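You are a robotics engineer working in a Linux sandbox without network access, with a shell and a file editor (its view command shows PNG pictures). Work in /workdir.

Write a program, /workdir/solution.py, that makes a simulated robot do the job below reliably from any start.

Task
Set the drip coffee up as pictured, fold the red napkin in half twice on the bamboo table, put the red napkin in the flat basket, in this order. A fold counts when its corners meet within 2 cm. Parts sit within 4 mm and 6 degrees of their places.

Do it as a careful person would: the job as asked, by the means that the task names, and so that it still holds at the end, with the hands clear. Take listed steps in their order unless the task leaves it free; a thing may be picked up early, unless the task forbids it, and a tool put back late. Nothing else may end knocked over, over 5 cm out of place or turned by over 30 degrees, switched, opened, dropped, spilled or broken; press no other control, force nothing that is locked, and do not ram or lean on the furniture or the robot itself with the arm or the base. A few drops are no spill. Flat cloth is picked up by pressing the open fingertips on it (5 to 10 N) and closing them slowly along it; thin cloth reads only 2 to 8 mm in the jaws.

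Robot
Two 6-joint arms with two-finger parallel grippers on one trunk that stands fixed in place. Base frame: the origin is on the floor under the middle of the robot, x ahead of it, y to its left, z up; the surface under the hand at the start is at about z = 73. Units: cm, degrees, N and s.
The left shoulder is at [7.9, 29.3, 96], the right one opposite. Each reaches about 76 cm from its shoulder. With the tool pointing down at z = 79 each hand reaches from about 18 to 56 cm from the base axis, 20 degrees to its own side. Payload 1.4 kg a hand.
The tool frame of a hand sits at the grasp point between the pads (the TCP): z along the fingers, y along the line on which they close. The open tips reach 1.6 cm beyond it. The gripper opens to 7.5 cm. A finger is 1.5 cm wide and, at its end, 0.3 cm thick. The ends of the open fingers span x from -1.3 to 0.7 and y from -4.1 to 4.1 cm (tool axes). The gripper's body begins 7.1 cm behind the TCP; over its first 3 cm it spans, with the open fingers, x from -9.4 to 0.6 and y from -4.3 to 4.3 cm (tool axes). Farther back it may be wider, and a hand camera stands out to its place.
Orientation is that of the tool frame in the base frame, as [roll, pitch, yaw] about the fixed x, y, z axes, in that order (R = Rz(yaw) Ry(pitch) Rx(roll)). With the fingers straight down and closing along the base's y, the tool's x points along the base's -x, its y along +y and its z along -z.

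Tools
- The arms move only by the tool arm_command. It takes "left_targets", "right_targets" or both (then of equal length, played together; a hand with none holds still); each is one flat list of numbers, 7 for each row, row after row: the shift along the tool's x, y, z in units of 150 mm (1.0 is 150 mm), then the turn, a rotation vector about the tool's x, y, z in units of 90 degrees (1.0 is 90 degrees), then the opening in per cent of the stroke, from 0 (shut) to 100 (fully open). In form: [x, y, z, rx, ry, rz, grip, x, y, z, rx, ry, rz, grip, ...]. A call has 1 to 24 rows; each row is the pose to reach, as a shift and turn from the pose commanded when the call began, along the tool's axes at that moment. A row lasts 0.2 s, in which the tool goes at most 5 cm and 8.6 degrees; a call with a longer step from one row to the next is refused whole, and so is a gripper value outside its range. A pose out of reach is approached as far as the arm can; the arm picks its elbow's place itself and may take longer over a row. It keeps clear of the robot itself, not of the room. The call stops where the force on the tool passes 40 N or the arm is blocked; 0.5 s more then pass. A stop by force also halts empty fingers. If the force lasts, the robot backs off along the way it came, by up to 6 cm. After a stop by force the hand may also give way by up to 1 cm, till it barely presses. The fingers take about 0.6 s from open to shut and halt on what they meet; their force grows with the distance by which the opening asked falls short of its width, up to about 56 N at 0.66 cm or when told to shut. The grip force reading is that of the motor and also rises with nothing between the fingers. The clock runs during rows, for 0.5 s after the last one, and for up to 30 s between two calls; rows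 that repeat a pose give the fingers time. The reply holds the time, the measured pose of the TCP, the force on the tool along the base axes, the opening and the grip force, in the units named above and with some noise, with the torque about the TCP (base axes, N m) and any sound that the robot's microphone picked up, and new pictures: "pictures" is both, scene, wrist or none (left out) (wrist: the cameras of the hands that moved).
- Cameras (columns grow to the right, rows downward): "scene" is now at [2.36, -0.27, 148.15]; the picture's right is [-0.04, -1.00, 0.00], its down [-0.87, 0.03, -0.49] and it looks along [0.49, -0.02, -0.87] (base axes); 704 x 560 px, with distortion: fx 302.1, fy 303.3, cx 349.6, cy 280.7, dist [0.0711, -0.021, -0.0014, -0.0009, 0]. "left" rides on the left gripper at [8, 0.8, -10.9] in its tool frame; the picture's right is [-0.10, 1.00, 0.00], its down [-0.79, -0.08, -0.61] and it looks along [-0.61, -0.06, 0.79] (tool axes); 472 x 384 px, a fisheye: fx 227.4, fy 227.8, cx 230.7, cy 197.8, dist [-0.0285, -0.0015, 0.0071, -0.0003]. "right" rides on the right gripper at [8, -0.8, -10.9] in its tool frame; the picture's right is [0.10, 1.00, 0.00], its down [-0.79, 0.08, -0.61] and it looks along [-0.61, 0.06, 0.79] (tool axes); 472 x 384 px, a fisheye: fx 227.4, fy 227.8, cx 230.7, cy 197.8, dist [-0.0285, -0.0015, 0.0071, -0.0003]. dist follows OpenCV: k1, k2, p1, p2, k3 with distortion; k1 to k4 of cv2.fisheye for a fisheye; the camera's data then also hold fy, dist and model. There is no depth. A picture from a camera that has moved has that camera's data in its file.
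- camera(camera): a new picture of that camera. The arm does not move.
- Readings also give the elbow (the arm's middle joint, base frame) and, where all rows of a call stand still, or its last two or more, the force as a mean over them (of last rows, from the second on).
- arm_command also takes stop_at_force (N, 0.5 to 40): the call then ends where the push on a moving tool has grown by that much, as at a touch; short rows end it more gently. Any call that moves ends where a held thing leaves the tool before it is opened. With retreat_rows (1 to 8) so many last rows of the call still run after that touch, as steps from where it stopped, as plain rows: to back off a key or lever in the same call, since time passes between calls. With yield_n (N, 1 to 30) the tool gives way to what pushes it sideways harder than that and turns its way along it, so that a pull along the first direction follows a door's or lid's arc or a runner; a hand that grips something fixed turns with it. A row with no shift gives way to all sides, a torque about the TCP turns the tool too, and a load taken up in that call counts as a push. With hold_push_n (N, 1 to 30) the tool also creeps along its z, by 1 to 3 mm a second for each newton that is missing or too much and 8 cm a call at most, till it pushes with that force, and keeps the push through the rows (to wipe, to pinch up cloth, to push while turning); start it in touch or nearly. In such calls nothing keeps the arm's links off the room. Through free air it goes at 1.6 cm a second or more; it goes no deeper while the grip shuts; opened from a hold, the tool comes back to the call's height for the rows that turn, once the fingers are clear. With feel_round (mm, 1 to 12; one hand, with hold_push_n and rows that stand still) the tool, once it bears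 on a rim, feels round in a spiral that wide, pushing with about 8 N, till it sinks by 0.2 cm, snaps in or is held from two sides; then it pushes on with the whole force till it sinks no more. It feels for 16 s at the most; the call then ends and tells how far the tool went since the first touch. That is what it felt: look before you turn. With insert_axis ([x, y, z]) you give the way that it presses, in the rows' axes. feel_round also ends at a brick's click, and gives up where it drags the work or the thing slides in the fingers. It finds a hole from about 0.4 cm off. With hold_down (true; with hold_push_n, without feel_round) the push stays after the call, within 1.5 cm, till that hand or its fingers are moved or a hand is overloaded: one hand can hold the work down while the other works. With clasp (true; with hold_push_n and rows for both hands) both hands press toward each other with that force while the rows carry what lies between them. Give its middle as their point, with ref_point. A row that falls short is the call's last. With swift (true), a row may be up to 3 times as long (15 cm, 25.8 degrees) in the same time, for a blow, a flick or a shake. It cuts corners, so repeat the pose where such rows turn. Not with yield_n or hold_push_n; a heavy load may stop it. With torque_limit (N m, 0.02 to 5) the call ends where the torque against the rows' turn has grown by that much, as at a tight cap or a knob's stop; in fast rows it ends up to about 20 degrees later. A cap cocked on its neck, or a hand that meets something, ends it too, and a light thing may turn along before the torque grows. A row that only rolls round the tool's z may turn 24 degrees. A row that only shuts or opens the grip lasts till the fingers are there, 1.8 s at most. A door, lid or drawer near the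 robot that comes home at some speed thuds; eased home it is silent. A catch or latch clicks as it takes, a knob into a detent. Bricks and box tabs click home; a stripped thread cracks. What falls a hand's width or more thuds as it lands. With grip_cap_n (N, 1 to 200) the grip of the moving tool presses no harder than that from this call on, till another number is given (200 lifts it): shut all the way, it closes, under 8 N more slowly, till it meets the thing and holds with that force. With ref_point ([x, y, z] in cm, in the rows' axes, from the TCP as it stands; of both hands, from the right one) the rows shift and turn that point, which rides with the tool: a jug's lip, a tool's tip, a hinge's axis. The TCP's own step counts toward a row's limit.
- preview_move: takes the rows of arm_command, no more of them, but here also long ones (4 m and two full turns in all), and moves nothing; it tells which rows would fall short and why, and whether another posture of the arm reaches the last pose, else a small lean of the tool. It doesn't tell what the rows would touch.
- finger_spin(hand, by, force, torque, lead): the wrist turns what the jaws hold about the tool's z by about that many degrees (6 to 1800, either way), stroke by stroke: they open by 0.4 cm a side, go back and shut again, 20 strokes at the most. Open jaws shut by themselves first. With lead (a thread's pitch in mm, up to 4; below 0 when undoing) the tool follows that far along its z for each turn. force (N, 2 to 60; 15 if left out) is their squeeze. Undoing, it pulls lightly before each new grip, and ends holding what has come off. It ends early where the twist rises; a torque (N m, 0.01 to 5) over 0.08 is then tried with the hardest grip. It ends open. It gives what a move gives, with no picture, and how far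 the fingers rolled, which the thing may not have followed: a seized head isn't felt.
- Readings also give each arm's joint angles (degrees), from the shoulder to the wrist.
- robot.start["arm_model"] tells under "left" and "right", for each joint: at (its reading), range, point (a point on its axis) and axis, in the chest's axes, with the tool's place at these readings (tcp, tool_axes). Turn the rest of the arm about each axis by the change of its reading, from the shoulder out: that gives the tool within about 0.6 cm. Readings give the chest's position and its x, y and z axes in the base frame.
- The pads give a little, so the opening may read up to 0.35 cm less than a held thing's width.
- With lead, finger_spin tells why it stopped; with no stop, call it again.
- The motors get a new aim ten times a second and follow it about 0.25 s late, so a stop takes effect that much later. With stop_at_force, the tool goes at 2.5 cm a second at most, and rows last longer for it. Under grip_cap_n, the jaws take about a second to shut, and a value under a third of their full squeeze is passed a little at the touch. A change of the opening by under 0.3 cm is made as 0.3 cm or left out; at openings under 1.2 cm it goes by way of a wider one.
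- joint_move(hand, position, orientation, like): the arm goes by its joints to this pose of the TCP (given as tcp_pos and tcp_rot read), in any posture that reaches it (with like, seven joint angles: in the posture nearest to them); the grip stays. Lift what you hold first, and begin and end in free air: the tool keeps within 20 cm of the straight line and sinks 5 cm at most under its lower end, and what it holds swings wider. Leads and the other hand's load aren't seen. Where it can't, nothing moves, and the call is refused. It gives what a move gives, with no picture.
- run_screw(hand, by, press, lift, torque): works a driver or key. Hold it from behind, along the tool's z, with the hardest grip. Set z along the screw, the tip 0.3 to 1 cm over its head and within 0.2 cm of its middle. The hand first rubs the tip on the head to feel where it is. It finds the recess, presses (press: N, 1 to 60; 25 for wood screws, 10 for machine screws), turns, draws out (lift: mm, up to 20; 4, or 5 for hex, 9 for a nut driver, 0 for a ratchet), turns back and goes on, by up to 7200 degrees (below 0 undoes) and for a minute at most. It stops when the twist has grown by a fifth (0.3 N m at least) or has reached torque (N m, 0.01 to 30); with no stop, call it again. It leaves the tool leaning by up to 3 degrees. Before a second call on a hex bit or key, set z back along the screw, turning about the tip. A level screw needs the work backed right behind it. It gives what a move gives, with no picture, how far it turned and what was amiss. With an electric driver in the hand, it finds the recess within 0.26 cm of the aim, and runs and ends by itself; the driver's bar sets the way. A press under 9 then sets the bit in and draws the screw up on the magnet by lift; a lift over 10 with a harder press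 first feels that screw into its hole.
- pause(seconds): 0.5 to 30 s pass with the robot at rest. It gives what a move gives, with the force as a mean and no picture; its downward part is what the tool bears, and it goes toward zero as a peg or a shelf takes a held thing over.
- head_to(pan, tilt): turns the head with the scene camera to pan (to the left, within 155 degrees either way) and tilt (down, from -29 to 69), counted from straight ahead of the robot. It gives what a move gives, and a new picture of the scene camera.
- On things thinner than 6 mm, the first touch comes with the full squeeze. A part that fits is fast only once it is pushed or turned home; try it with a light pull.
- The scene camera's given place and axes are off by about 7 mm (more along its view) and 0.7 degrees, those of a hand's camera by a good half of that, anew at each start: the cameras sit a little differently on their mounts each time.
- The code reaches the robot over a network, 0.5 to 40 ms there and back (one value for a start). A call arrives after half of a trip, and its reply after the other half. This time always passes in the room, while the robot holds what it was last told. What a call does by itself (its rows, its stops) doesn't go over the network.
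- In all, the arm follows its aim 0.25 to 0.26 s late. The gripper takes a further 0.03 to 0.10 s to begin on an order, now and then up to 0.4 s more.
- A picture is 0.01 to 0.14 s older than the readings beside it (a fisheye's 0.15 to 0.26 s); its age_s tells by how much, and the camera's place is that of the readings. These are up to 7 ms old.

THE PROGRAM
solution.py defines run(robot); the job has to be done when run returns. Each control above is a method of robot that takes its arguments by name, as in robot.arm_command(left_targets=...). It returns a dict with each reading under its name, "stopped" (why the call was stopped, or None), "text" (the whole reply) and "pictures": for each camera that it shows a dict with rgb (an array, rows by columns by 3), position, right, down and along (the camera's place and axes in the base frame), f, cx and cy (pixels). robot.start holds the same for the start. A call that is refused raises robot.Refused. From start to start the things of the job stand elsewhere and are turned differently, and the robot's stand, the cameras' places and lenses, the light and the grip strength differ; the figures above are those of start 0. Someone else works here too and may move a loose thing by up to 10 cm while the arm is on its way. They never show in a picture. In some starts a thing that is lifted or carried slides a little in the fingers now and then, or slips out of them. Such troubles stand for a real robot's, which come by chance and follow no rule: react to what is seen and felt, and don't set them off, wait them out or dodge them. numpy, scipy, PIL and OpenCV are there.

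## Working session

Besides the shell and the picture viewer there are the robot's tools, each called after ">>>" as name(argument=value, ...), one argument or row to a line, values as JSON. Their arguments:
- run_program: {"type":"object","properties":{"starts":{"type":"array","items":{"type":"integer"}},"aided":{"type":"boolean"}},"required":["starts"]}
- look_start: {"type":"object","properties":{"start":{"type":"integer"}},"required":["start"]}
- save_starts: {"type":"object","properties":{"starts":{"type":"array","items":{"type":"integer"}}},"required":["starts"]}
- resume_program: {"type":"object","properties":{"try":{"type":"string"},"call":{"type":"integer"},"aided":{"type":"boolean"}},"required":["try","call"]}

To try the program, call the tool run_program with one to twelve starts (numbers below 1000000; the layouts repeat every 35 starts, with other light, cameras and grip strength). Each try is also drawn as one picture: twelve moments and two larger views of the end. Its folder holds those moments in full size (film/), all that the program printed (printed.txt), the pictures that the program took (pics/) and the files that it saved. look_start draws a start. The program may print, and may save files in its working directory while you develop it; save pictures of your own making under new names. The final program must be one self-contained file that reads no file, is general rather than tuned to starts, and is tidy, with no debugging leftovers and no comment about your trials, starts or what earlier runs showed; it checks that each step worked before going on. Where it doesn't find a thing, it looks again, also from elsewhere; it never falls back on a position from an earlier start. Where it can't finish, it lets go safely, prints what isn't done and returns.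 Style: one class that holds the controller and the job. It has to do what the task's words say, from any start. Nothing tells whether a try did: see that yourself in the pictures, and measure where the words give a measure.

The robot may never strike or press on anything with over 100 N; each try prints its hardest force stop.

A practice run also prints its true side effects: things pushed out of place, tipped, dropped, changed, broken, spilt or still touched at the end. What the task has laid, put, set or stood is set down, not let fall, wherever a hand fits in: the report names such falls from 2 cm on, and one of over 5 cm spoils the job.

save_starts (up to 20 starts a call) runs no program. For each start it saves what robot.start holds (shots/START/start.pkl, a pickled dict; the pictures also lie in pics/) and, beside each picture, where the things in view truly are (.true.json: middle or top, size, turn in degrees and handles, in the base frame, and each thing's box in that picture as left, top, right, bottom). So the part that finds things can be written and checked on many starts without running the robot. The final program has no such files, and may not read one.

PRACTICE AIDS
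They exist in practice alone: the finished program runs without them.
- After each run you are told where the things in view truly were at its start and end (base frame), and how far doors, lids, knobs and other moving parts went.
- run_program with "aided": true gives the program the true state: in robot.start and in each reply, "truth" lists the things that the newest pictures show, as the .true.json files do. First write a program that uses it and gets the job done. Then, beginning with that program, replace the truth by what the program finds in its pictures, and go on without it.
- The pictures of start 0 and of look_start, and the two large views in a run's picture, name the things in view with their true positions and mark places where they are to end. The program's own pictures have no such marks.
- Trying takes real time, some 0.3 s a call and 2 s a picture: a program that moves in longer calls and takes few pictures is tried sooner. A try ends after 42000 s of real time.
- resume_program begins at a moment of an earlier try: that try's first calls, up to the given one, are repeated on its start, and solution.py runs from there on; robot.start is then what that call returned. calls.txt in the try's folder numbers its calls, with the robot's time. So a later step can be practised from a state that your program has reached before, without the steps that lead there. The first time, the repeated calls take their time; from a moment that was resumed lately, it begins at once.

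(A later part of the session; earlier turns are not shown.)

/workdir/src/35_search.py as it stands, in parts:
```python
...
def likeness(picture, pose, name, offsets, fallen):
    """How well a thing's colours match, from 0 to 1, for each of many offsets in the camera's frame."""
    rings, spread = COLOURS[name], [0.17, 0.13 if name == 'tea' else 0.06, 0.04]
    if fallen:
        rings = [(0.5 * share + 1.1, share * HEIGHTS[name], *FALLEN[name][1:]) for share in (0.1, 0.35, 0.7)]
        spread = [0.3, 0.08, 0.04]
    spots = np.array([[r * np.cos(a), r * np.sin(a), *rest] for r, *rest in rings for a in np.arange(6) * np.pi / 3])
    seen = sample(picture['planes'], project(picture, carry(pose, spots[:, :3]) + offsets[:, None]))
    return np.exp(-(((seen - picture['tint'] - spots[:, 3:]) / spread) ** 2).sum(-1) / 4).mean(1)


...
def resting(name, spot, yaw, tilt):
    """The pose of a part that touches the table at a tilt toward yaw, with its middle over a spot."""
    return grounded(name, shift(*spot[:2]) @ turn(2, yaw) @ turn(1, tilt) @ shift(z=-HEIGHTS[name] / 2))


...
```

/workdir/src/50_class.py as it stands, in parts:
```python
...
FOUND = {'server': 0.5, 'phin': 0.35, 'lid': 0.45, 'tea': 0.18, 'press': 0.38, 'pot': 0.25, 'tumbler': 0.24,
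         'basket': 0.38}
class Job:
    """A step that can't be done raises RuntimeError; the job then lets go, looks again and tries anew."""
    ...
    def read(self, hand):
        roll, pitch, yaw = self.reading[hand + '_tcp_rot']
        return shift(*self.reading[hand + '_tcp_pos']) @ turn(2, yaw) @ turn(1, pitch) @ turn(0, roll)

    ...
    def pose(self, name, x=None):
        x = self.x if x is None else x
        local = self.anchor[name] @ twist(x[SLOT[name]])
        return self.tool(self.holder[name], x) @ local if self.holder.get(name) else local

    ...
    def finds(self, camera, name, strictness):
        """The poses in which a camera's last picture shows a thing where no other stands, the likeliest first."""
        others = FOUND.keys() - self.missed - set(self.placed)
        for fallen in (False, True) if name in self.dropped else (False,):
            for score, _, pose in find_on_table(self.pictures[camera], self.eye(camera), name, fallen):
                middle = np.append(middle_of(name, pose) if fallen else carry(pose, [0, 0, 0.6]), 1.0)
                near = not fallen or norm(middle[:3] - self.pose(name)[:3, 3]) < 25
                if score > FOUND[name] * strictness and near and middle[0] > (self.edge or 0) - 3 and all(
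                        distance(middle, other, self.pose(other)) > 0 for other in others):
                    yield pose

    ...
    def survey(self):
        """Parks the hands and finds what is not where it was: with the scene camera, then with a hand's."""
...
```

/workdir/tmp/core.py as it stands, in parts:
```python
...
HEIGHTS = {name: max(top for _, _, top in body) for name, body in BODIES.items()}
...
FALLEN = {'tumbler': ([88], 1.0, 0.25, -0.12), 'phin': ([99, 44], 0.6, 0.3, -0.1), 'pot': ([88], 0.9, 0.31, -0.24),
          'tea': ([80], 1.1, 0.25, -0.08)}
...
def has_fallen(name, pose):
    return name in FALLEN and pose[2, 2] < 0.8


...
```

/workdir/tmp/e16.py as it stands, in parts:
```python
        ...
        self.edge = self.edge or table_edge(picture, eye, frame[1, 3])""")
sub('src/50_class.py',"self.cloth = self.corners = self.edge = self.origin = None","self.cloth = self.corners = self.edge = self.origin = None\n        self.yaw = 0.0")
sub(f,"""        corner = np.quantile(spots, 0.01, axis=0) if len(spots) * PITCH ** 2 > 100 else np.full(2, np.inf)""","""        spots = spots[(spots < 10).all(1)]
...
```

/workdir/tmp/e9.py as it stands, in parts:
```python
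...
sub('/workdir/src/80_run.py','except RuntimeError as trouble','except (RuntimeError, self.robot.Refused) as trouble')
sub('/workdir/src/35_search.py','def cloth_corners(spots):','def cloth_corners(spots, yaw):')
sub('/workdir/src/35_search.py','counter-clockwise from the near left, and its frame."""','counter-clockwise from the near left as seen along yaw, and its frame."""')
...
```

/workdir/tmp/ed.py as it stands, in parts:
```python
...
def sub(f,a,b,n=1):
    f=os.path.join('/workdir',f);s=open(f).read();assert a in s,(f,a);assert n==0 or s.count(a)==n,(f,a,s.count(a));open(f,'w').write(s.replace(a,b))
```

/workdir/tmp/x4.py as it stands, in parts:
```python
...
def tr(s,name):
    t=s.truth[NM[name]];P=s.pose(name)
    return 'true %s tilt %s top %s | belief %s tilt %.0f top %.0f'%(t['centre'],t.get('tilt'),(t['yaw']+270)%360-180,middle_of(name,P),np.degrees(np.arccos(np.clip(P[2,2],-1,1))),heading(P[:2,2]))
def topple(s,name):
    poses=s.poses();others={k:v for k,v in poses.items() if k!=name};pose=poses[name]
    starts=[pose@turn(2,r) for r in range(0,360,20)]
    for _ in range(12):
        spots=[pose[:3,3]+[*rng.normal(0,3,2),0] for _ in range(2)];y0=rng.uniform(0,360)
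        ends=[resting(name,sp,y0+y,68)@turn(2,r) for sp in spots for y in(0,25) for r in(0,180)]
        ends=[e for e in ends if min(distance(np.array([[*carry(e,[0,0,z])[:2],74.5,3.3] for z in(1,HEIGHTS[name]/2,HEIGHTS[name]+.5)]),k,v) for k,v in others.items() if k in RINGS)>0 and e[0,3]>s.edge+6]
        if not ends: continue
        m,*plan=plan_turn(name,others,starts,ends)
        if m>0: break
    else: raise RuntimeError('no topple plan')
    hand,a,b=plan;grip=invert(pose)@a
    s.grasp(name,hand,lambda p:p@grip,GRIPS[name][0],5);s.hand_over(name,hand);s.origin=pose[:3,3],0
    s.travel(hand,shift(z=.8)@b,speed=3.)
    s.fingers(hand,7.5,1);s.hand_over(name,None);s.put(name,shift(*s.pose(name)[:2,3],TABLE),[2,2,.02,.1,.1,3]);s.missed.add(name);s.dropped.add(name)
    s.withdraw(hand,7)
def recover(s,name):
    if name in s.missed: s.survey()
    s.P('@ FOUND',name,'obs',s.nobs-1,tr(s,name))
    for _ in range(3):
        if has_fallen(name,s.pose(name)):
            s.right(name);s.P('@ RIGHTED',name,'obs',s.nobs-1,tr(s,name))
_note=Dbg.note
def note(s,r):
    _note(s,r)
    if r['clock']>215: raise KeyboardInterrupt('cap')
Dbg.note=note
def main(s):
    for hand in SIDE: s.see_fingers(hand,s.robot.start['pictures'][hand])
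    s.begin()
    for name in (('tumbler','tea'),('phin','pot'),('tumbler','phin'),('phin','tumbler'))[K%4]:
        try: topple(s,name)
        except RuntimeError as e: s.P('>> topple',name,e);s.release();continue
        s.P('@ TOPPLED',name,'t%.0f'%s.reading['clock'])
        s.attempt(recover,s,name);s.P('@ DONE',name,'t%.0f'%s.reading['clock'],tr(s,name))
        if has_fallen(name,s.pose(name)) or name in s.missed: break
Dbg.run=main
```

```bash
cd /workdir && cat src/40_plan.py && cat src/20_shapes.py
```

```text
# ---------------------------------------------------------------- room to move

# The coffee in the card's order: each part's support, its height on it, and how deep it dips in.
STACKING = {'tumbler': ('server', BOARD, 0.7), 'phin': ('tumbler', 7.25, 0.55), 'press': ('phin', 1.95, 4.15),
            'lid': ('phin', 5.4, 0.7), 'pot': ('server', BOARD, 0.7), 'tea': ('server', BOARD, 0.7)}
# How each part is held: its width in the jaws and the height of the fingertips on it.
GRIPS = {'tumbler': (5.5, 5.2), 'phin': (5.4, 3.5), 'press': (1.2, 2.7), 'lid': (1.45, 1.8),
         'pot': (4.1, 2.3), 'tea': (4.6, 2.3)}
PAD = np.array([-0.35, 0, 0.9])
TIPS = np.array([0.2, 0, TIP])
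GRIP_FORCE = 35
LEANS = range(10, 57, 4)
# Flat things as rounded boxes: corner radius, bottom, top and half the straight lengths.
SLABS = {'server': [(2.07, 0, RING_TOP, 6.4, 4.7)], 'basket': [(1.5, 0, 2.4, 8.5, 8.5)],
         'napkin': [(0.1, 0, 0.1, 15, 15)], 'card': [(0.1, 0, 31, 5, 28)], 'table': [(0.1, -30, 0, 200, 200)]}
CARD = shift(8.3) @ turn(1, 28) @ shift(5)  # it leans back, close behind the server
HAND_BALLS = np.array([[x, y, -8.2, r] for x, r in ((-0.6, 1.3), (-4.4, 1.3), (-6.4, 1.5), (-8.4, 2.0))
                       for y in (-3.9, -2, 0, 2, 3.9)] + [[-4.4, 0, z, 3.3] for z in (-12, -17, -22)]
                      + [[8.7, 0.8, -12.2, 2.3], [8.7, -0.8, -12.2, 2.3], [5, 0, -13, 1.3], [2, 0, -13, 1.3]])
FINGER_BALLS = np.array([[0.7 - r - share * (2 - 2 * r + 0.86 * (TIP - z)), r, z, r] for share in (0, 0.5, 1)
                         for z, r in ((1.4, 0.2), (0, 0.3), (-1.5, 0.45), (-3, 0.75), (-4.5, 1.1), (-6, 1.3))])


def opening(width):
    return min(width + 2.2, STROKE)


def seat(name, poses):
    support, height, _ = STACKING[name]
    return poses[support] @ shift(*SEATS.get(name, (0, 0))[:2], height)


def supports(name):
    return {STACKING[name][0]} | supports(STACKING[name][0]) if name in STACKING else set()


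def grip_pose(name, foot, yaw, lean):
    """The tool's pose for holding a part that stands upright at foot."""
    pose = tool_pose([0, 0, 0], yaw, lean)
    axis, lowest = carry(pose, PAD), carry(pose, [0.5, 0, TIP])
    return shift(*(foot - [axis[0], axis[1], lowest[2] - GRIPS[name][1]])) @ pose


def tips_pose(spot, yaw, lean, roll=0.0):
    """The tool's pose with its fingertips at a spot; a roll tilts it sideways."""
    return shift(*spot) @ turn(2, yaw) @ turn(0, roll) @ turn(1, 180 - lean) @ shift(*-TIPS)


def distance(balls, name, pose):
    """The least distance of balls (x, y, z, radius in the last axis) from a thing."""
    points = carry(invert(pose), balls[..., :3])
    least = np.inf
    for radius, bottom, top, *straight in BODIES.get(name) or SLABS[name]:
        out = norm(np.maximum(abs(points[..., :2]) - (straight or 0), 0), axis=-1) - radius
        up = np.maximum(points[..., 2] - top, bottom - points[..., 2])
        gap = np.hypot(np.maximum(out, 0), np.maximum(up, 0)) + np.minimum(np.maximum(out, up), 0)
        least = min(least, (gap - balls[..., 3]).min())
    return least


def clearance(tools, gap, poses, spared=(), load=None):
    """The least distance of the hand from the things, over the given tool poses.

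    load is a held part's name and pose in the tool. It and the fingers' ends may touch the spared things.
    """
    fingers = np.vstack([(FINGER_BALLS + [0, gap / 2, 0, 0]) * [1, side, 1, 1] for side in (1, -1)])
    ends, body = fingers[fingers[:, 2] > -2], np.vstack([fingers[fingers[:, 2] <= -2], HAND_BALLS])
    if load:
        rim = [[r * np.cos(a), r * np.sin(a), z] for r, bottom, top in BODIES[load[0]] for z in (bottom, top)
               for a in np.arange(10) * np.pi / 5]
        ends = np.vstack([ends, np.column_stack([carry(load[1], rim), np.zeros(len(rim))])])
    balls = np.vstack([body, ends])
    balls = np.array([np.column_stack([carry(tool, balls[:, :3]), balls[:, 3]]) for tool in tools])
    return min(distance(balls[:, :len(body)] if name in spared else balls, name, pose)
               for name, pose in poses.items() if not (load and name == load[0]))


def outward(hand, point):
    """The level direction from a shoulder to a point."""
    way = np.array([point[0] - 6, point[1] + 30 * SIDE[hand], 0])
    return way / norm(way)


def best_yaw(hand, name, foot, lean, poses, spared, rise):
    """The merit and the yaw of the best way to come down on a part's place by rise."""
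    options = [(-np.inf, 0.0)]
    for swing in range(-90, 91, 10):
        yaw = heading(outward(hand, foot)) + swing
        tools = [shift(z=z) @ grip_pose(name, foot, yaw, lean) for z in (0, rise / 2, rise)]
        slack = min(leeway(hand, tools[0]), leeway(hand, tools[2]))
        if slack > 2:
            room = clearance(tools, opening(GRIPS[name][0]), poses, spared)
            merit = min(room, 1.2) * 2 + min(room, 3) * 0.3 + min(slack, 10) / 8 - abs(swing) / 150
            options.append((merit - 10 * (room < 0.4), yaw))
    return max(options)


def plan_part(name, poses, foot, leans=LEANS):
    """The best merit (over 0 if it can be done), hand, lean and yaws for taking a part and setting it at foot."""
    others = {other: pose for other, pose in poses.items() if other != name}
    plans = []
    for hand, lean in itertools.product(SIDE, leans):
        down, yaw_down = best_yaw(hand, name, foot, lean, others, supports(name), STACKING[name][2] + 1)
        if down > -5:
            up, yaw_up = best_yaw(hand, name, poses[name][:3, 3], lean, others, supports(name), 4)
            plans.append((min(up, down) + 0.2 * max(up, down) - abs(lean) / 50, hand, lean, yaw_up, yaw_down))
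    return max(plans, default=(-np.inf, None, 0, 0, 0))


def seating_merit(poses):
    """The merit of the hardest place to come down on, when the parts are set up in their order."""
    poses, merits = dict(poses), []
    for name in STACKING:
        del poses[name]
        merits.append(max(best_yaw(hand, name, seat(name, poses)[:3, 3], lean, poses, supports(name), 2)[0]
                          for hand, lean in itertools.product(SIDE, LEANS)))
        poses[name] = seat(name, poses)
    return min(merits)


def free_spots(poses, cloth, edge):
    """Spots on the table within easy reach that keep off the things and the cloth, the roomiest first."""
    spots = np.array(list(itertools.product(np.arange(max(edge + 5, 30), 53, 2), range(-40, 10, 2), [TABLE])))
    rooms = [min(norm(cloth - spot, axis=1).min(), distance(np.append(spot, 5), 'server', poses['server']),
                 *(distance(np.append(spot, 0), name, pose) for name, pose in poses.items() if name in RINGS))
             for spot in spots]
    return [spots[i] for i in np.argsort(rooms)[::-1] if rooms[i] > 4.5]


def plan_aside(name, poses, cloth, edge):
    """A free spot for a part, and the hand, lean and yaws for bringing it there."""
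    others = {other: pose for other, pose in poses.items() if other != name}
    for foot in free_spots(others, cloth, edge)[:5]:
        merit, *plan = plan_part(name, poses, foot, range(-22, 57, 8))
        if merit > 0:
            return foot, *plan
    raise RuntimeError(f'there is no room to handle the {name}')


def plan_turn(name, others, starts, ends):
    """The merit, hand and its two poses for taking a part across its waist from one of starts to one of ends."""
    def merit(hand, tool, load=None):
        slack = min(leeway(hand, tool), leeway(hand, shift(z=6) @ tool)) if tool[2, 2] < -0.55 else 0
        if slack < 2:
            return -1
        return min(slack / 8, clearance([tool, shift(z=4) @ tool], gap, others, ['table'], load) - 0.4, 1)

    plans, gap = [(-1,)], opening(GRIPS[name][0])
    for hand, angle in itertools.product(SIDE, range(0, 360, 8)):
        grip = shift(z=GRIPS[name][1] + 0.5) @ turn(1, angle) @ shift(*-PAD)
        up, first = max(((merit(hand, tool), tool) for tool in starts @ grip), key=lambda option: option[0])
        for last in ends @ grip if up > 0 else []:
            direct = (1.2 + np.trace(first[:3, :3].T @ last[:3, :3])) / 4
            plans.append((min(up, merit(hand, last, (name, invert(grip)))) * direct, hand, first, last))
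    return max(plans, key=lambda plan: plan[0])


def plan_righting(name, poses, cloth, edge):
    """A hand and its poses for taking a fallen part and putting it down upright, or else lying handier for that."""
    pose, others = poses[name], {other: pose for other, pose in poses.items() if other != name}
    on_top, spots = pose[2, 2] < -0.7, [middle_of(name, pose), *free_spots(others, cloth, edge)[:12:3]]
    starts = [pose @ turn(2, roll) for roll in range(0, 360, 20 if on_top else 180)]
    for tilt in (95,) if on_top else (6, 18, FALLEN[name][0][0]):
        yaws = range(0, 360, 30) if tilt < 45 else range(90, 271, 30)
        ends = [resting(name, spot, yaw, tilt) @ turn(2, roll) for spot in spots for yaw in yaws for roll in (0, 180)]
        merit, *plan = plan_turn(name, others, starts, ends)
        if merit > (0.2 if tilt == 6 else 0):
            return plan
    raise RuntimeError(f'there is no room to stand the {name} up')


def ring_grip(way, poses):
    """The merit, hand, width and pose in the server's frame of the best grip round a ring for sliding it along way."""
    grips, leans, swings = [(-np.inf,)], range(16, 53, 6), range(-80, 81, 10)
    for (x, y, radius), hand, lean, swing in itertools.product(SEATS.values(), SIDE, leans, swings):
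        foot, width = carry(way[0], [x, y, BOARD + 0.1]), 2 * (radius + RING_WALL)
        grip = invert(way[0]) @ tips_pose(foot, heading(outward(hand, foot)) + swing, lean)
        slack = min(leeway(hand, pose @ grip) for pose in way[::2])
        if slack > 3:
            room = clearance([pose @ grip for pose in way], opening(width), poses, ['server'])
            merit = min(room, 1.2) - 0.7 - 10 * (room < 0.7) + min(slack, 10) / 20 - lean / 200
            grips.append((merit, hand, width, grip))
    return max(grips, key=lambda grip: grip[0])


def plan_slide(poses, cloth, wanted):
    """A short way for the empty server to where its seating merit is over wanted, and a grip for it; or None."""
    outline = np.array([[x, y, 1] for x in np.linspace(-6.4, 6.4, 7) for y in np.linspace(-4.7, 4.7, 4)])
    others, ways = {name: pose for name, pose in poses.items() if name not in ('server', 'table')}, []
    for x, y, angle in itertools.product(range(-8, 1), range(-6, 7, 3), range(-78, 79, 13)):
        way = [shift(x * share, y * share) @ poses['server'] @ turn(2, angle * share) for share in np.linspace(0, 1, 5)]
        balls = np.array([np.column_stack([carry(pose, outline), np.full(len(outline), 2.07)]) for pose in way])
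        free = all(distance(balls[1:], *other) > min(1.0, distance(balls[0], *other)) for other in others.items())
        if free and distance(np.column_stack([cloth, np.ones(len(cloth))]), 'server', way[-1]) > 0:
            big, pot, tea = (norm(carry(way[-1], [*ring[:2], 0])[:2] - [6, -30]) for ring in SEATS.values())
            effort = 0.4 * np.hypot(x, y) + abs(angle) / 15 + 3 * (np.hypot(x, y) > 4.5 or abs(angle) > 30)
            ways.append((max(2 * max(pot + 1, tea - 1) - big, 64) + effort, len(ways), way))
    for _, _, way in sorted(ways)[:6]:
        if seating_merit({**poses, 'server': way[-1]}) > wanted:
            merit, *grip = ring_grip(way, poses)
            if merit > 0:
                return way, *grip
    return None


def steps_between(start, end, stride, angle):
    change = untwist(invert(start) @ end)
    return int(np.ceil(max(norm(change[:3]) / stride, norm(change[3:]) / angle, 1e-6)))


def plan_route(hand, hands, goal, gap, poses, spared=(), load=None):
    """Waypoints that rise, cross and come down, as low as the things allow; and their clearance."""
    def raised(pose, height, back):
        low, out = pose[2, 3], outward(hand, pose[:3, 3])
        pose = shift(*-back * out) @ shift(z=max(height - low, 0)) @ pose
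        for _ in range(20):
            q = joints(hand, pose)
            step = (float(body_room(hand, q) < 2.5) - (q[2] < 30)) * out - [0, 0, q[3] > 85 and pose[2, 3] > low + 1]
            if not step.any():
                break
            pose = shift(*step) @ pose
        return pose

    def apart(tools):
        return min(room_between({**hands, hand: tool}) for tool in tools)

    start = hands[hand]
    wanted = min(2.5, clearance([start, goal], gap, poses, spared, load) - 0.1)
    lowest, detours, routes = max(start[2, 3], goal[2, 3]), ((0, 0), (5, 0), (10, 0), (0, 10)), []
    for height, (back, aside) in itertools.product(np.arange(lowest, max(lowest + 5, 103), 2), detours):
        way = [start, raised(start, height, 0), raised(shift(y=-aside * SIDE[hand]) @ goal, height, back), goal]
        if back or aside:
            way.insert(3, raised(goal, min(height, goal[2, 3] + 4), 0))
        halfway = blend(*way[1:3], 0.5)
        if abs(joints(hand, halfway)[5]) > JOINT_HIGH[5]:  # the wrist has to roll the long way round
            halfway[:3, :3] = links(hand, (joints(hand, way[1]) + joints(hand, way[2])) / 2)[-1][:3, :3]
            way.insert(2, halfway)
        tools = [blend(a, b, share) for a, b in zip(way, way[1:])
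                 for share in np.linspace(0, 1, steps_between(a, b, 1.5, 6) + 1)[1:]]
        over = [tool for tool in tools if min(norm((tool - end)[:2, 3]) for end in (start, goal)) > 1.5]
        room = min(clearance(tools, gap, poses, spared, load) - wanted,
                   clearance(over, gap, poses, (), load) - min(wanted, 1.5) if over else 0)
        room += min(0, min(leeway(hand, tool) for tool in tools) - 0.5)
        room += min(0, apart(tools[::2]) - min(2.5, apart([start, goal]) - 0.2))
        routes.append((room, way[1:]))
        if room >= 0:
            break
    room, way = max(routes, key=lambda route: route[0])
    return way, room + wanted


# ---------------------------------------------------------------- what the things look like

# How an edge shows: its kind, the weights of brightness, blueness and redness, and its half width.
STEP, RIDGE, CONTRAST, LEANING = range(4)
DARK = (STEP, 1.0, 0, 0, 0.06)
STEEL = (LEANING, 0.5, -1.6, 0.6, 0.08)
GLASS = (STEP, 0, -2.5, 2.5, 0.1)
GLASS_RIM = (RIDGE, 0.3, 1.5, -1.5, 0.25)
GREEN = (LEANING, 0.5, -0.5, 3.0, 0.14)
GREEN_RIM = (RIDGE, 0.3, 0, -2.5, 0.28)
WHITE_RIM = (RIDGE, 0.8, 0.4, 0, 0.25)
SKYLINE = (CONTRAST, 0.8, 0.5, 0.5, 0.08)
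GROOVE = (RIDGE, -2.5, 0, 0, 0.3)
WICKER = (STEP, 1.3, 0, 0, 0.15)
ANY = (CONTRAST, 0.8, 1.0, 1.0, 0.08)
PINK = (STEP, 0, -1.5, -1.05, 0.15)
# The slopes of the line of sight between which an edge shows, where they aren't the usual ones.
SLOPES = {GREEN_RIM: (0.2, 1), SKYLINE: (-0.05, 0.2)}

# The rings on the server, as x, y and inner radius in its own frame.
SEATS = {'tumbler': (-3.69, 0.0, 2.55), 'pot': (4.81, 3.6, 2.0), 'tea': (4.81, -3.6, 1.63)}
BOARD, RING_TOP, RING_WALL = 1.2, 1.9, 0.44

# Level edges: look, the half that shows (1 near, -1 far, 0 both), radius, height, and, where they
# aren't zero, the middle and half the straight lengths. Each thing's origin is under its middle.
RINGS = {
    'server': [(DARK, 1, 2.03, 0.0, 0, 0, 6.43, 4.69), (DARK, -1, 2.05, 1.03, 0, 0, 6.4, 4.73)]
    + [(GROOVE, 1, r + RING_WALL, 1.44, x, y) for x, y, r in SEATS.values()]
    + [(GROOVE, -1, r, 1.54, x, y) for x, y, r in SEATS.values()],
    'basket': [(WICKER, 1, 1.7, 0.16, 0, 0, 8.23, 8.23), (WICKER, -1, 1.45, 2.15, 0, 0, 8.3, 8.3)],
    'phin': [(DARK, 0, 2.44, 6.05), (STEEL, 0, 3.68, 0.81)],
    'tea': [(WHITE_RIM, 0, 2.24, 4.13), (ANY, 1, 1.64, 0.05)],
    'pot': [(GREEN_RIM, 0, 1.94, 4.48), (SKYLINE, -1, 2.0, 4.6), (GREEN, 1, 1.8, -0.05)],
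    'lid': [(STEEL, 0, 2.9, 0.73), (DARK, -1, 0.74, 2.91), (DARK, 1, 0.74, 1.65)],
    'press': [(STEEL, 0, 2.29, 0.27)],
    'tumbler': [(GLASS_RIM, 0, 2.64, 7.7), (GLASS, 0, 2.17, 0.73), (GLASS, 1, 2.46, 0.07)],
}
# Side walls: look, then radius and height at the bottom and at the top.
WALLS = {
    'phin': [(ANY, 2.72, 1.4, 2.72, 5.2)],
    'tea': [(ANY, 2.08, 2.2, 2.32, 3.7)],
    'pot': [(GREEN, 1.89, 0.5, 2.02, 4.0)],
    'lid': [(DARK, 0.74, 1.7, 0.74, 2.9)],
    'press': [(ANY, 0.61, 2.8, 0.61, 3.9)],
    'tumbler': [(GLASS, 2.52, 1.0, 2.78, 7.3)],
}
# The open napkin's corners, counter-clockwise from the near left, and how far the hem after each bows out.
CORNERS = np.array([[-15.44, 15.12, 0.15], [-14.91, -15.12, 0.15], [15.45, -15.12, 0.15], [14.9, 15.12, 0.15]])
BOWS = [[-0.39, -0.83, -1.17, -1.25, -1.12, -1.0, -0.96, -1.0, -0.94, -0.69, -0.31],
        [-0.11, -0.21, -0.12, 0.11, 0.39, 0.61, 0.63, 0.46, 0.2, 0.1, 0.02],
        [-0.03, -0.07, -0.04, 0.2, 0.57, 0.75, 0.7, 0.42, 0.15, 0.06, 0.06],
        [-0.36, -0.68, -0.84, -0.82, -0.64, -0.54, -0.47, -0.5, -0.55, -0.44, -0.24]]
# Rings of known colour: radius, height, brightness, and blueness and redness beyond the table's.
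COLOURS = {
    'server': [(2.0, 1.0, 0.4, -0.05, 0.15), (5.5, 1.0, 0.4, -0.03, 0.13)],
    'basket': [(3.0, 0.4, 0.72, -0.05, 0.02), (6.0, 0.4, 0.72, -0.05, 0.02)],
    'phin': [(0.7, 6.0, 0.19, 0.29, -0.06), (1.6, 6.0, 0.19, 0.29, -0.06)],
    'tea': [(0.9, 3.3, 0.73, -0.3, -0.03), (1.4, 3.3, 0.73, -0.22, -0.03)],
    'pot': [(0.8, 3.8, 1.13, 0.23, -0.12), (1.94, 4.4, 0.92, 0.19, -0.14)],
    'lid': [(0.1, 2.5, 0.25, 0.34, -0.13), (2.1, 0.9, 0.7, 0.32, -0.12)],
    'press': [(0.1, 2.0, 0.68, 0.3, -0.11), (1.5, 0.3, 0.7, 0.33, -0.13)],
    'tumbler': [(1.2, 0.8, 0.87, 0.11, -0.07), (1.5, 3.5, 0.9, 0.11, -0.08)],
}
# The room that each part takes, as cylinders: radius, bottom and top.
BODIES = {
    'tumbler': [(2.8, 0, 7.8)],
    'phin': [(2.7, 0, 6.1), (3.7, 0.5, 0.8)],
    'press': [(2.25, 0, 0.2), (0.25, 0, 2.7), (0.6, 2.7, 4.0)],
    'lid': [(2.9, 0, 0.7), (1.8, 0, 1.2), (0.7, 0, 3.1)],
    'pot': [(2.08, 0, 4.6)],
    'tea': [(1.55, 0, 1.5), (2.05, 1.5, 3.0), (2.33, 3.0, 4.2)],
}
HEIGHTS = {name: max(top for _, _, top in body) for name, body in BODIES.items()}
# The parts that may fall over: the tilts at which each lies, and the brightness, blueness and redness of its wall.
FALLEN = {'tumbler': ([88], 1.0, 0.25, -0.12), 'phin': ([99, 44], 0.6, 0.3, -0.1), 'pot': ([88], 0.9, 0.31, -0.24),
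          'tea': ([80], 1.1, 0.25, -0.08)}
# Their convex pieces, each spanned by rings of a radius and a height.
PIECES = {'tumbler': [[(2.35, 0), (2.75, 7.8)]], 'phin': [[(2.7, 0), (2.72, 6.1)], [(3.68, 0.6), (3.68, 0.8)]],
          'pot': [[(1.82, 0), (2.05, 4.6)]], 'tea': [[(1.6, 0), (2.1, 2.2), (2.33, 4.2)]]}
HULLS = {name: [np.array([carry(turn(2, angle), [r, 0, z]) for r, z in rings for angle in range(0, 360, 15)])
                for rings in pieces] for name, pieces in PIECES.items()}
# A finger's outer edge on the camera's side and its inner edge on the far side, from the pad outward.
FINGER_BACK = np.array([[0.49, 0.33, 1.27], [0.5, 0.5, 0.37], [0.51, 0.64, -0.63], [0.52, 0.91, -1.63],
                        [0.54, 1.34, -2.63], [0.55, 1.74, -3.63], [0.56, 2.15, -4.63]])
FINGER_FACE = np.array([[-0.46, -0.02, 1.37], [-1.59, 0.02, 0.47], [-2.68, 0.08, -0.73], [-3.66, 0.14, -1.93],
                        [-4.7, 0.2, -3.13]])
```

```bash
cd /workdir/tmp && python3 - <<'E'
from ed import sub
sub('src/35_search.py',"""        rings = [(0.5 * share + 1.1, share * HEIGHTS[name], *FALLEN[name][1:]) for share in (0.1, 0.35, 0.7)]
        spread = [0.3, 0.08, 0.04]
""","""        rings, spread = [(1.2, share * HEIGHTS[name], *FALLEN[name][1:]) for share in (0.4, 0.6)], [0.3, 0.08, 0.04]
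""")
sub('src/50_class.py',"self.pose(name)[:3, 3]) < 25","self.pose(name)[:3, 3]) < 21")
s=open('x4.py').read()
a=s.index('def recover');b=s.index('_note=Dbg.note')
s=s[:a]+'''def recover(s,name):
    if name in s.missed: s.survey()
    s.P('@ FOUND',name,'obs',s.nobs-1,tr(s,name))
    Job.recover(s,name)
def _w(n):
    def f(s,name):
        r=getattr(Job,n)(s,name);s.P('@',n,r,name,'obs',s.nobs-1,'t%.0f'%s.reading['clock'],tr(s,name));return r
    setattr(Dbg,n,f)
_w('inspect');_w('turn_up')
'''+s[b:]
s=s.replace("ends=[resting(name,sp,y0+y,68)","ends=[resting(name,sp,y0+y,86 if name=='phin' else 68)").replace("(('tumbler','tea'),('phin','pot'),('tumbler','phin'),('phin','tumbler'))","(('tea','tumbler'),('pot','phin'),('phin','tea'),('tumbler','pot'))").replace("215","230")
s=s.replace("if has_fallen(name,s.pose(name)) or name in s.missed: break","if name in s.dropped: break")
open('x4.py','w').write(s)
E
cd /workdir && ./build.sh && cd tmp && timeout 500 python3 k6.py 2>&1 | cut -c1-230 | tail -30; cd .. && ./build.sh dbg x4
```

```text
1296 tea 25 s 86 UP 0.09/0.39(t0 y92 d6.7) 0.05/0.30(t0 y121 d3.4) | F 
1296 tea 28 r 86 UP  | F 
      close 0.19/0.42(t80 y155 d2.2) 0.19/0.38(t80 y159 d2.3) 0.26/0.30(t80 y76 d1.3) 0.17/0.38(t80 y-4 d2.4)
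1296 tea 29 r 86 UP  | F 0.43/0.75(t80 y150 d0.2) 0.38/0.15(t80 y47 d1.1)
      close 0.43/0.80(t80 y150 d0.2) 0.43/0.65(t80 y158 d0.2) 0.35/0.47(t80 y137 d0.3) 0.34/0.40(t80 y124 d0.3)
1296 tea 31 r 86 UP  | F 0.64/0.70(t80 y153 d0.4) 0.47/0.23(t80 y-77 d0.7)
      close 0.66/0.75(t80 y148 d0.4) 0.64/0.65(t80 y141 d0.4) 0.63/0.50(t80 y159 d0.5) 0.41/0.55(t80 y87 d0.2)
1308 tea 22 s 72 UP 0.23/0.48(t0 y91 d2.3) 0.06/0.26(t0 y-102 d12.7) | F 
1301 pot 8 s 89 UP 0.17/0.42(t0 y97 d33.8) 0.15/0.32(t0 y-116 d36.5) | F 0.92/0.65(t88 y-177 d1.0) 0.92/0.61(t88 y1 d0.8) 0.67/0.26(t88 y58 d1.3)
1297 phin 4 s 44 UP 0.13/0.08(t0 y-67 d56.7) 0.13/0.09(t0 y-102 d46.1) | F 0.51/0.26(t44 y30 d4.4) 0.49/0.24(t99 y178 d5.3) 0.33/0.34(t99 y-48 d6.9)
1297 phin 5 s 44 UP 0.18/0.11(t0 y177 d53.9) 0.14/0.24(t0 y-106 d1.4) | F 0.43/0.43(t44 y76 d0.4) 0.39/0.44(t99 y31 d0.5) 0.51/0.31(t44 y32 d4.5)
1297 phin 7 r 44 UP 0.14/0.20(t0 y110 d1.4) 0.02/0.00(t0 y-108 d10.0) | F 0.35/0.51(t44 y76 d0.5) 0.27/0.31(t44 y-152 d0.3)
      close 0.33/0.49(t44 y77 d0.6) 0.31/0.31(t44 y-154 d0.3) 0.27/0.32(t44 y85 d0.4) 0.24/0.36(t44 y-158 d0.3)
1297 phin 8 r 44 UP 0.21/0.18(t0 y-129 d11.0) 0.15/0.11(t0 y53 d17.7) | F 0.61/0.59(t44 y79 d0.6) 0.43/0.39(t99 y-91 d0.5) 0.12/0.39(t44 y75 d17.8)
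      close 0.62/0.51(t44 y77 d0.6) 0.43/0.38(t99 y-91 d0.5) 0.40/0.33(t99 y90 d0.6) 0.38/0.34(t99 y75 d0.5)
1297 phin 9 r 44 UP 0.10/0.15(t0 y168 d24.6) 0.07/0.07(t0 y36 d46.2) | F 0.46/0.29(t99 y-1 d2.0) 0.39/0.29(t180 y-107 d1.6) 0.41/0.27(t44 y62 d1.2)
      close 0.48/0.33(t99 y-1 d2.0) 0.43/0.34(t44 y79 d0.3) 0.44/0.31(t44 y60 d0.8) 0.42/0.29(t99 y16 d2.2)
1297 phin 10 r 44 UP 0.10/0.20(t0 y-145 d20.2) 0.09/0.23(t0 y-7 d37.2) | F 0.51/0.47(t44 y76 d0.6) 0.22/0.41(t44 y-15 d7.9) 0.39/0.24(t99 y-119 d1.6)
      close 0.51/0.43(t44 y76 d0.5) 0.43/0.31(t44 y87 d0.6) 0.42/0.30(t44 y65 d0.1) 0.38/0.29(t99 y-135 d1.6)
1301 phin 4 s 43 UP 0.36/0.23(t0 y-165 d0.7) 0.18/0.24(t0 y-64 d39.1) | F 0.41/0.33(t44 y-2 d9.5) 0.39/0.29(t44 y163 d9.0) 0.47/0.20(t44 y-136 d1.8)
```

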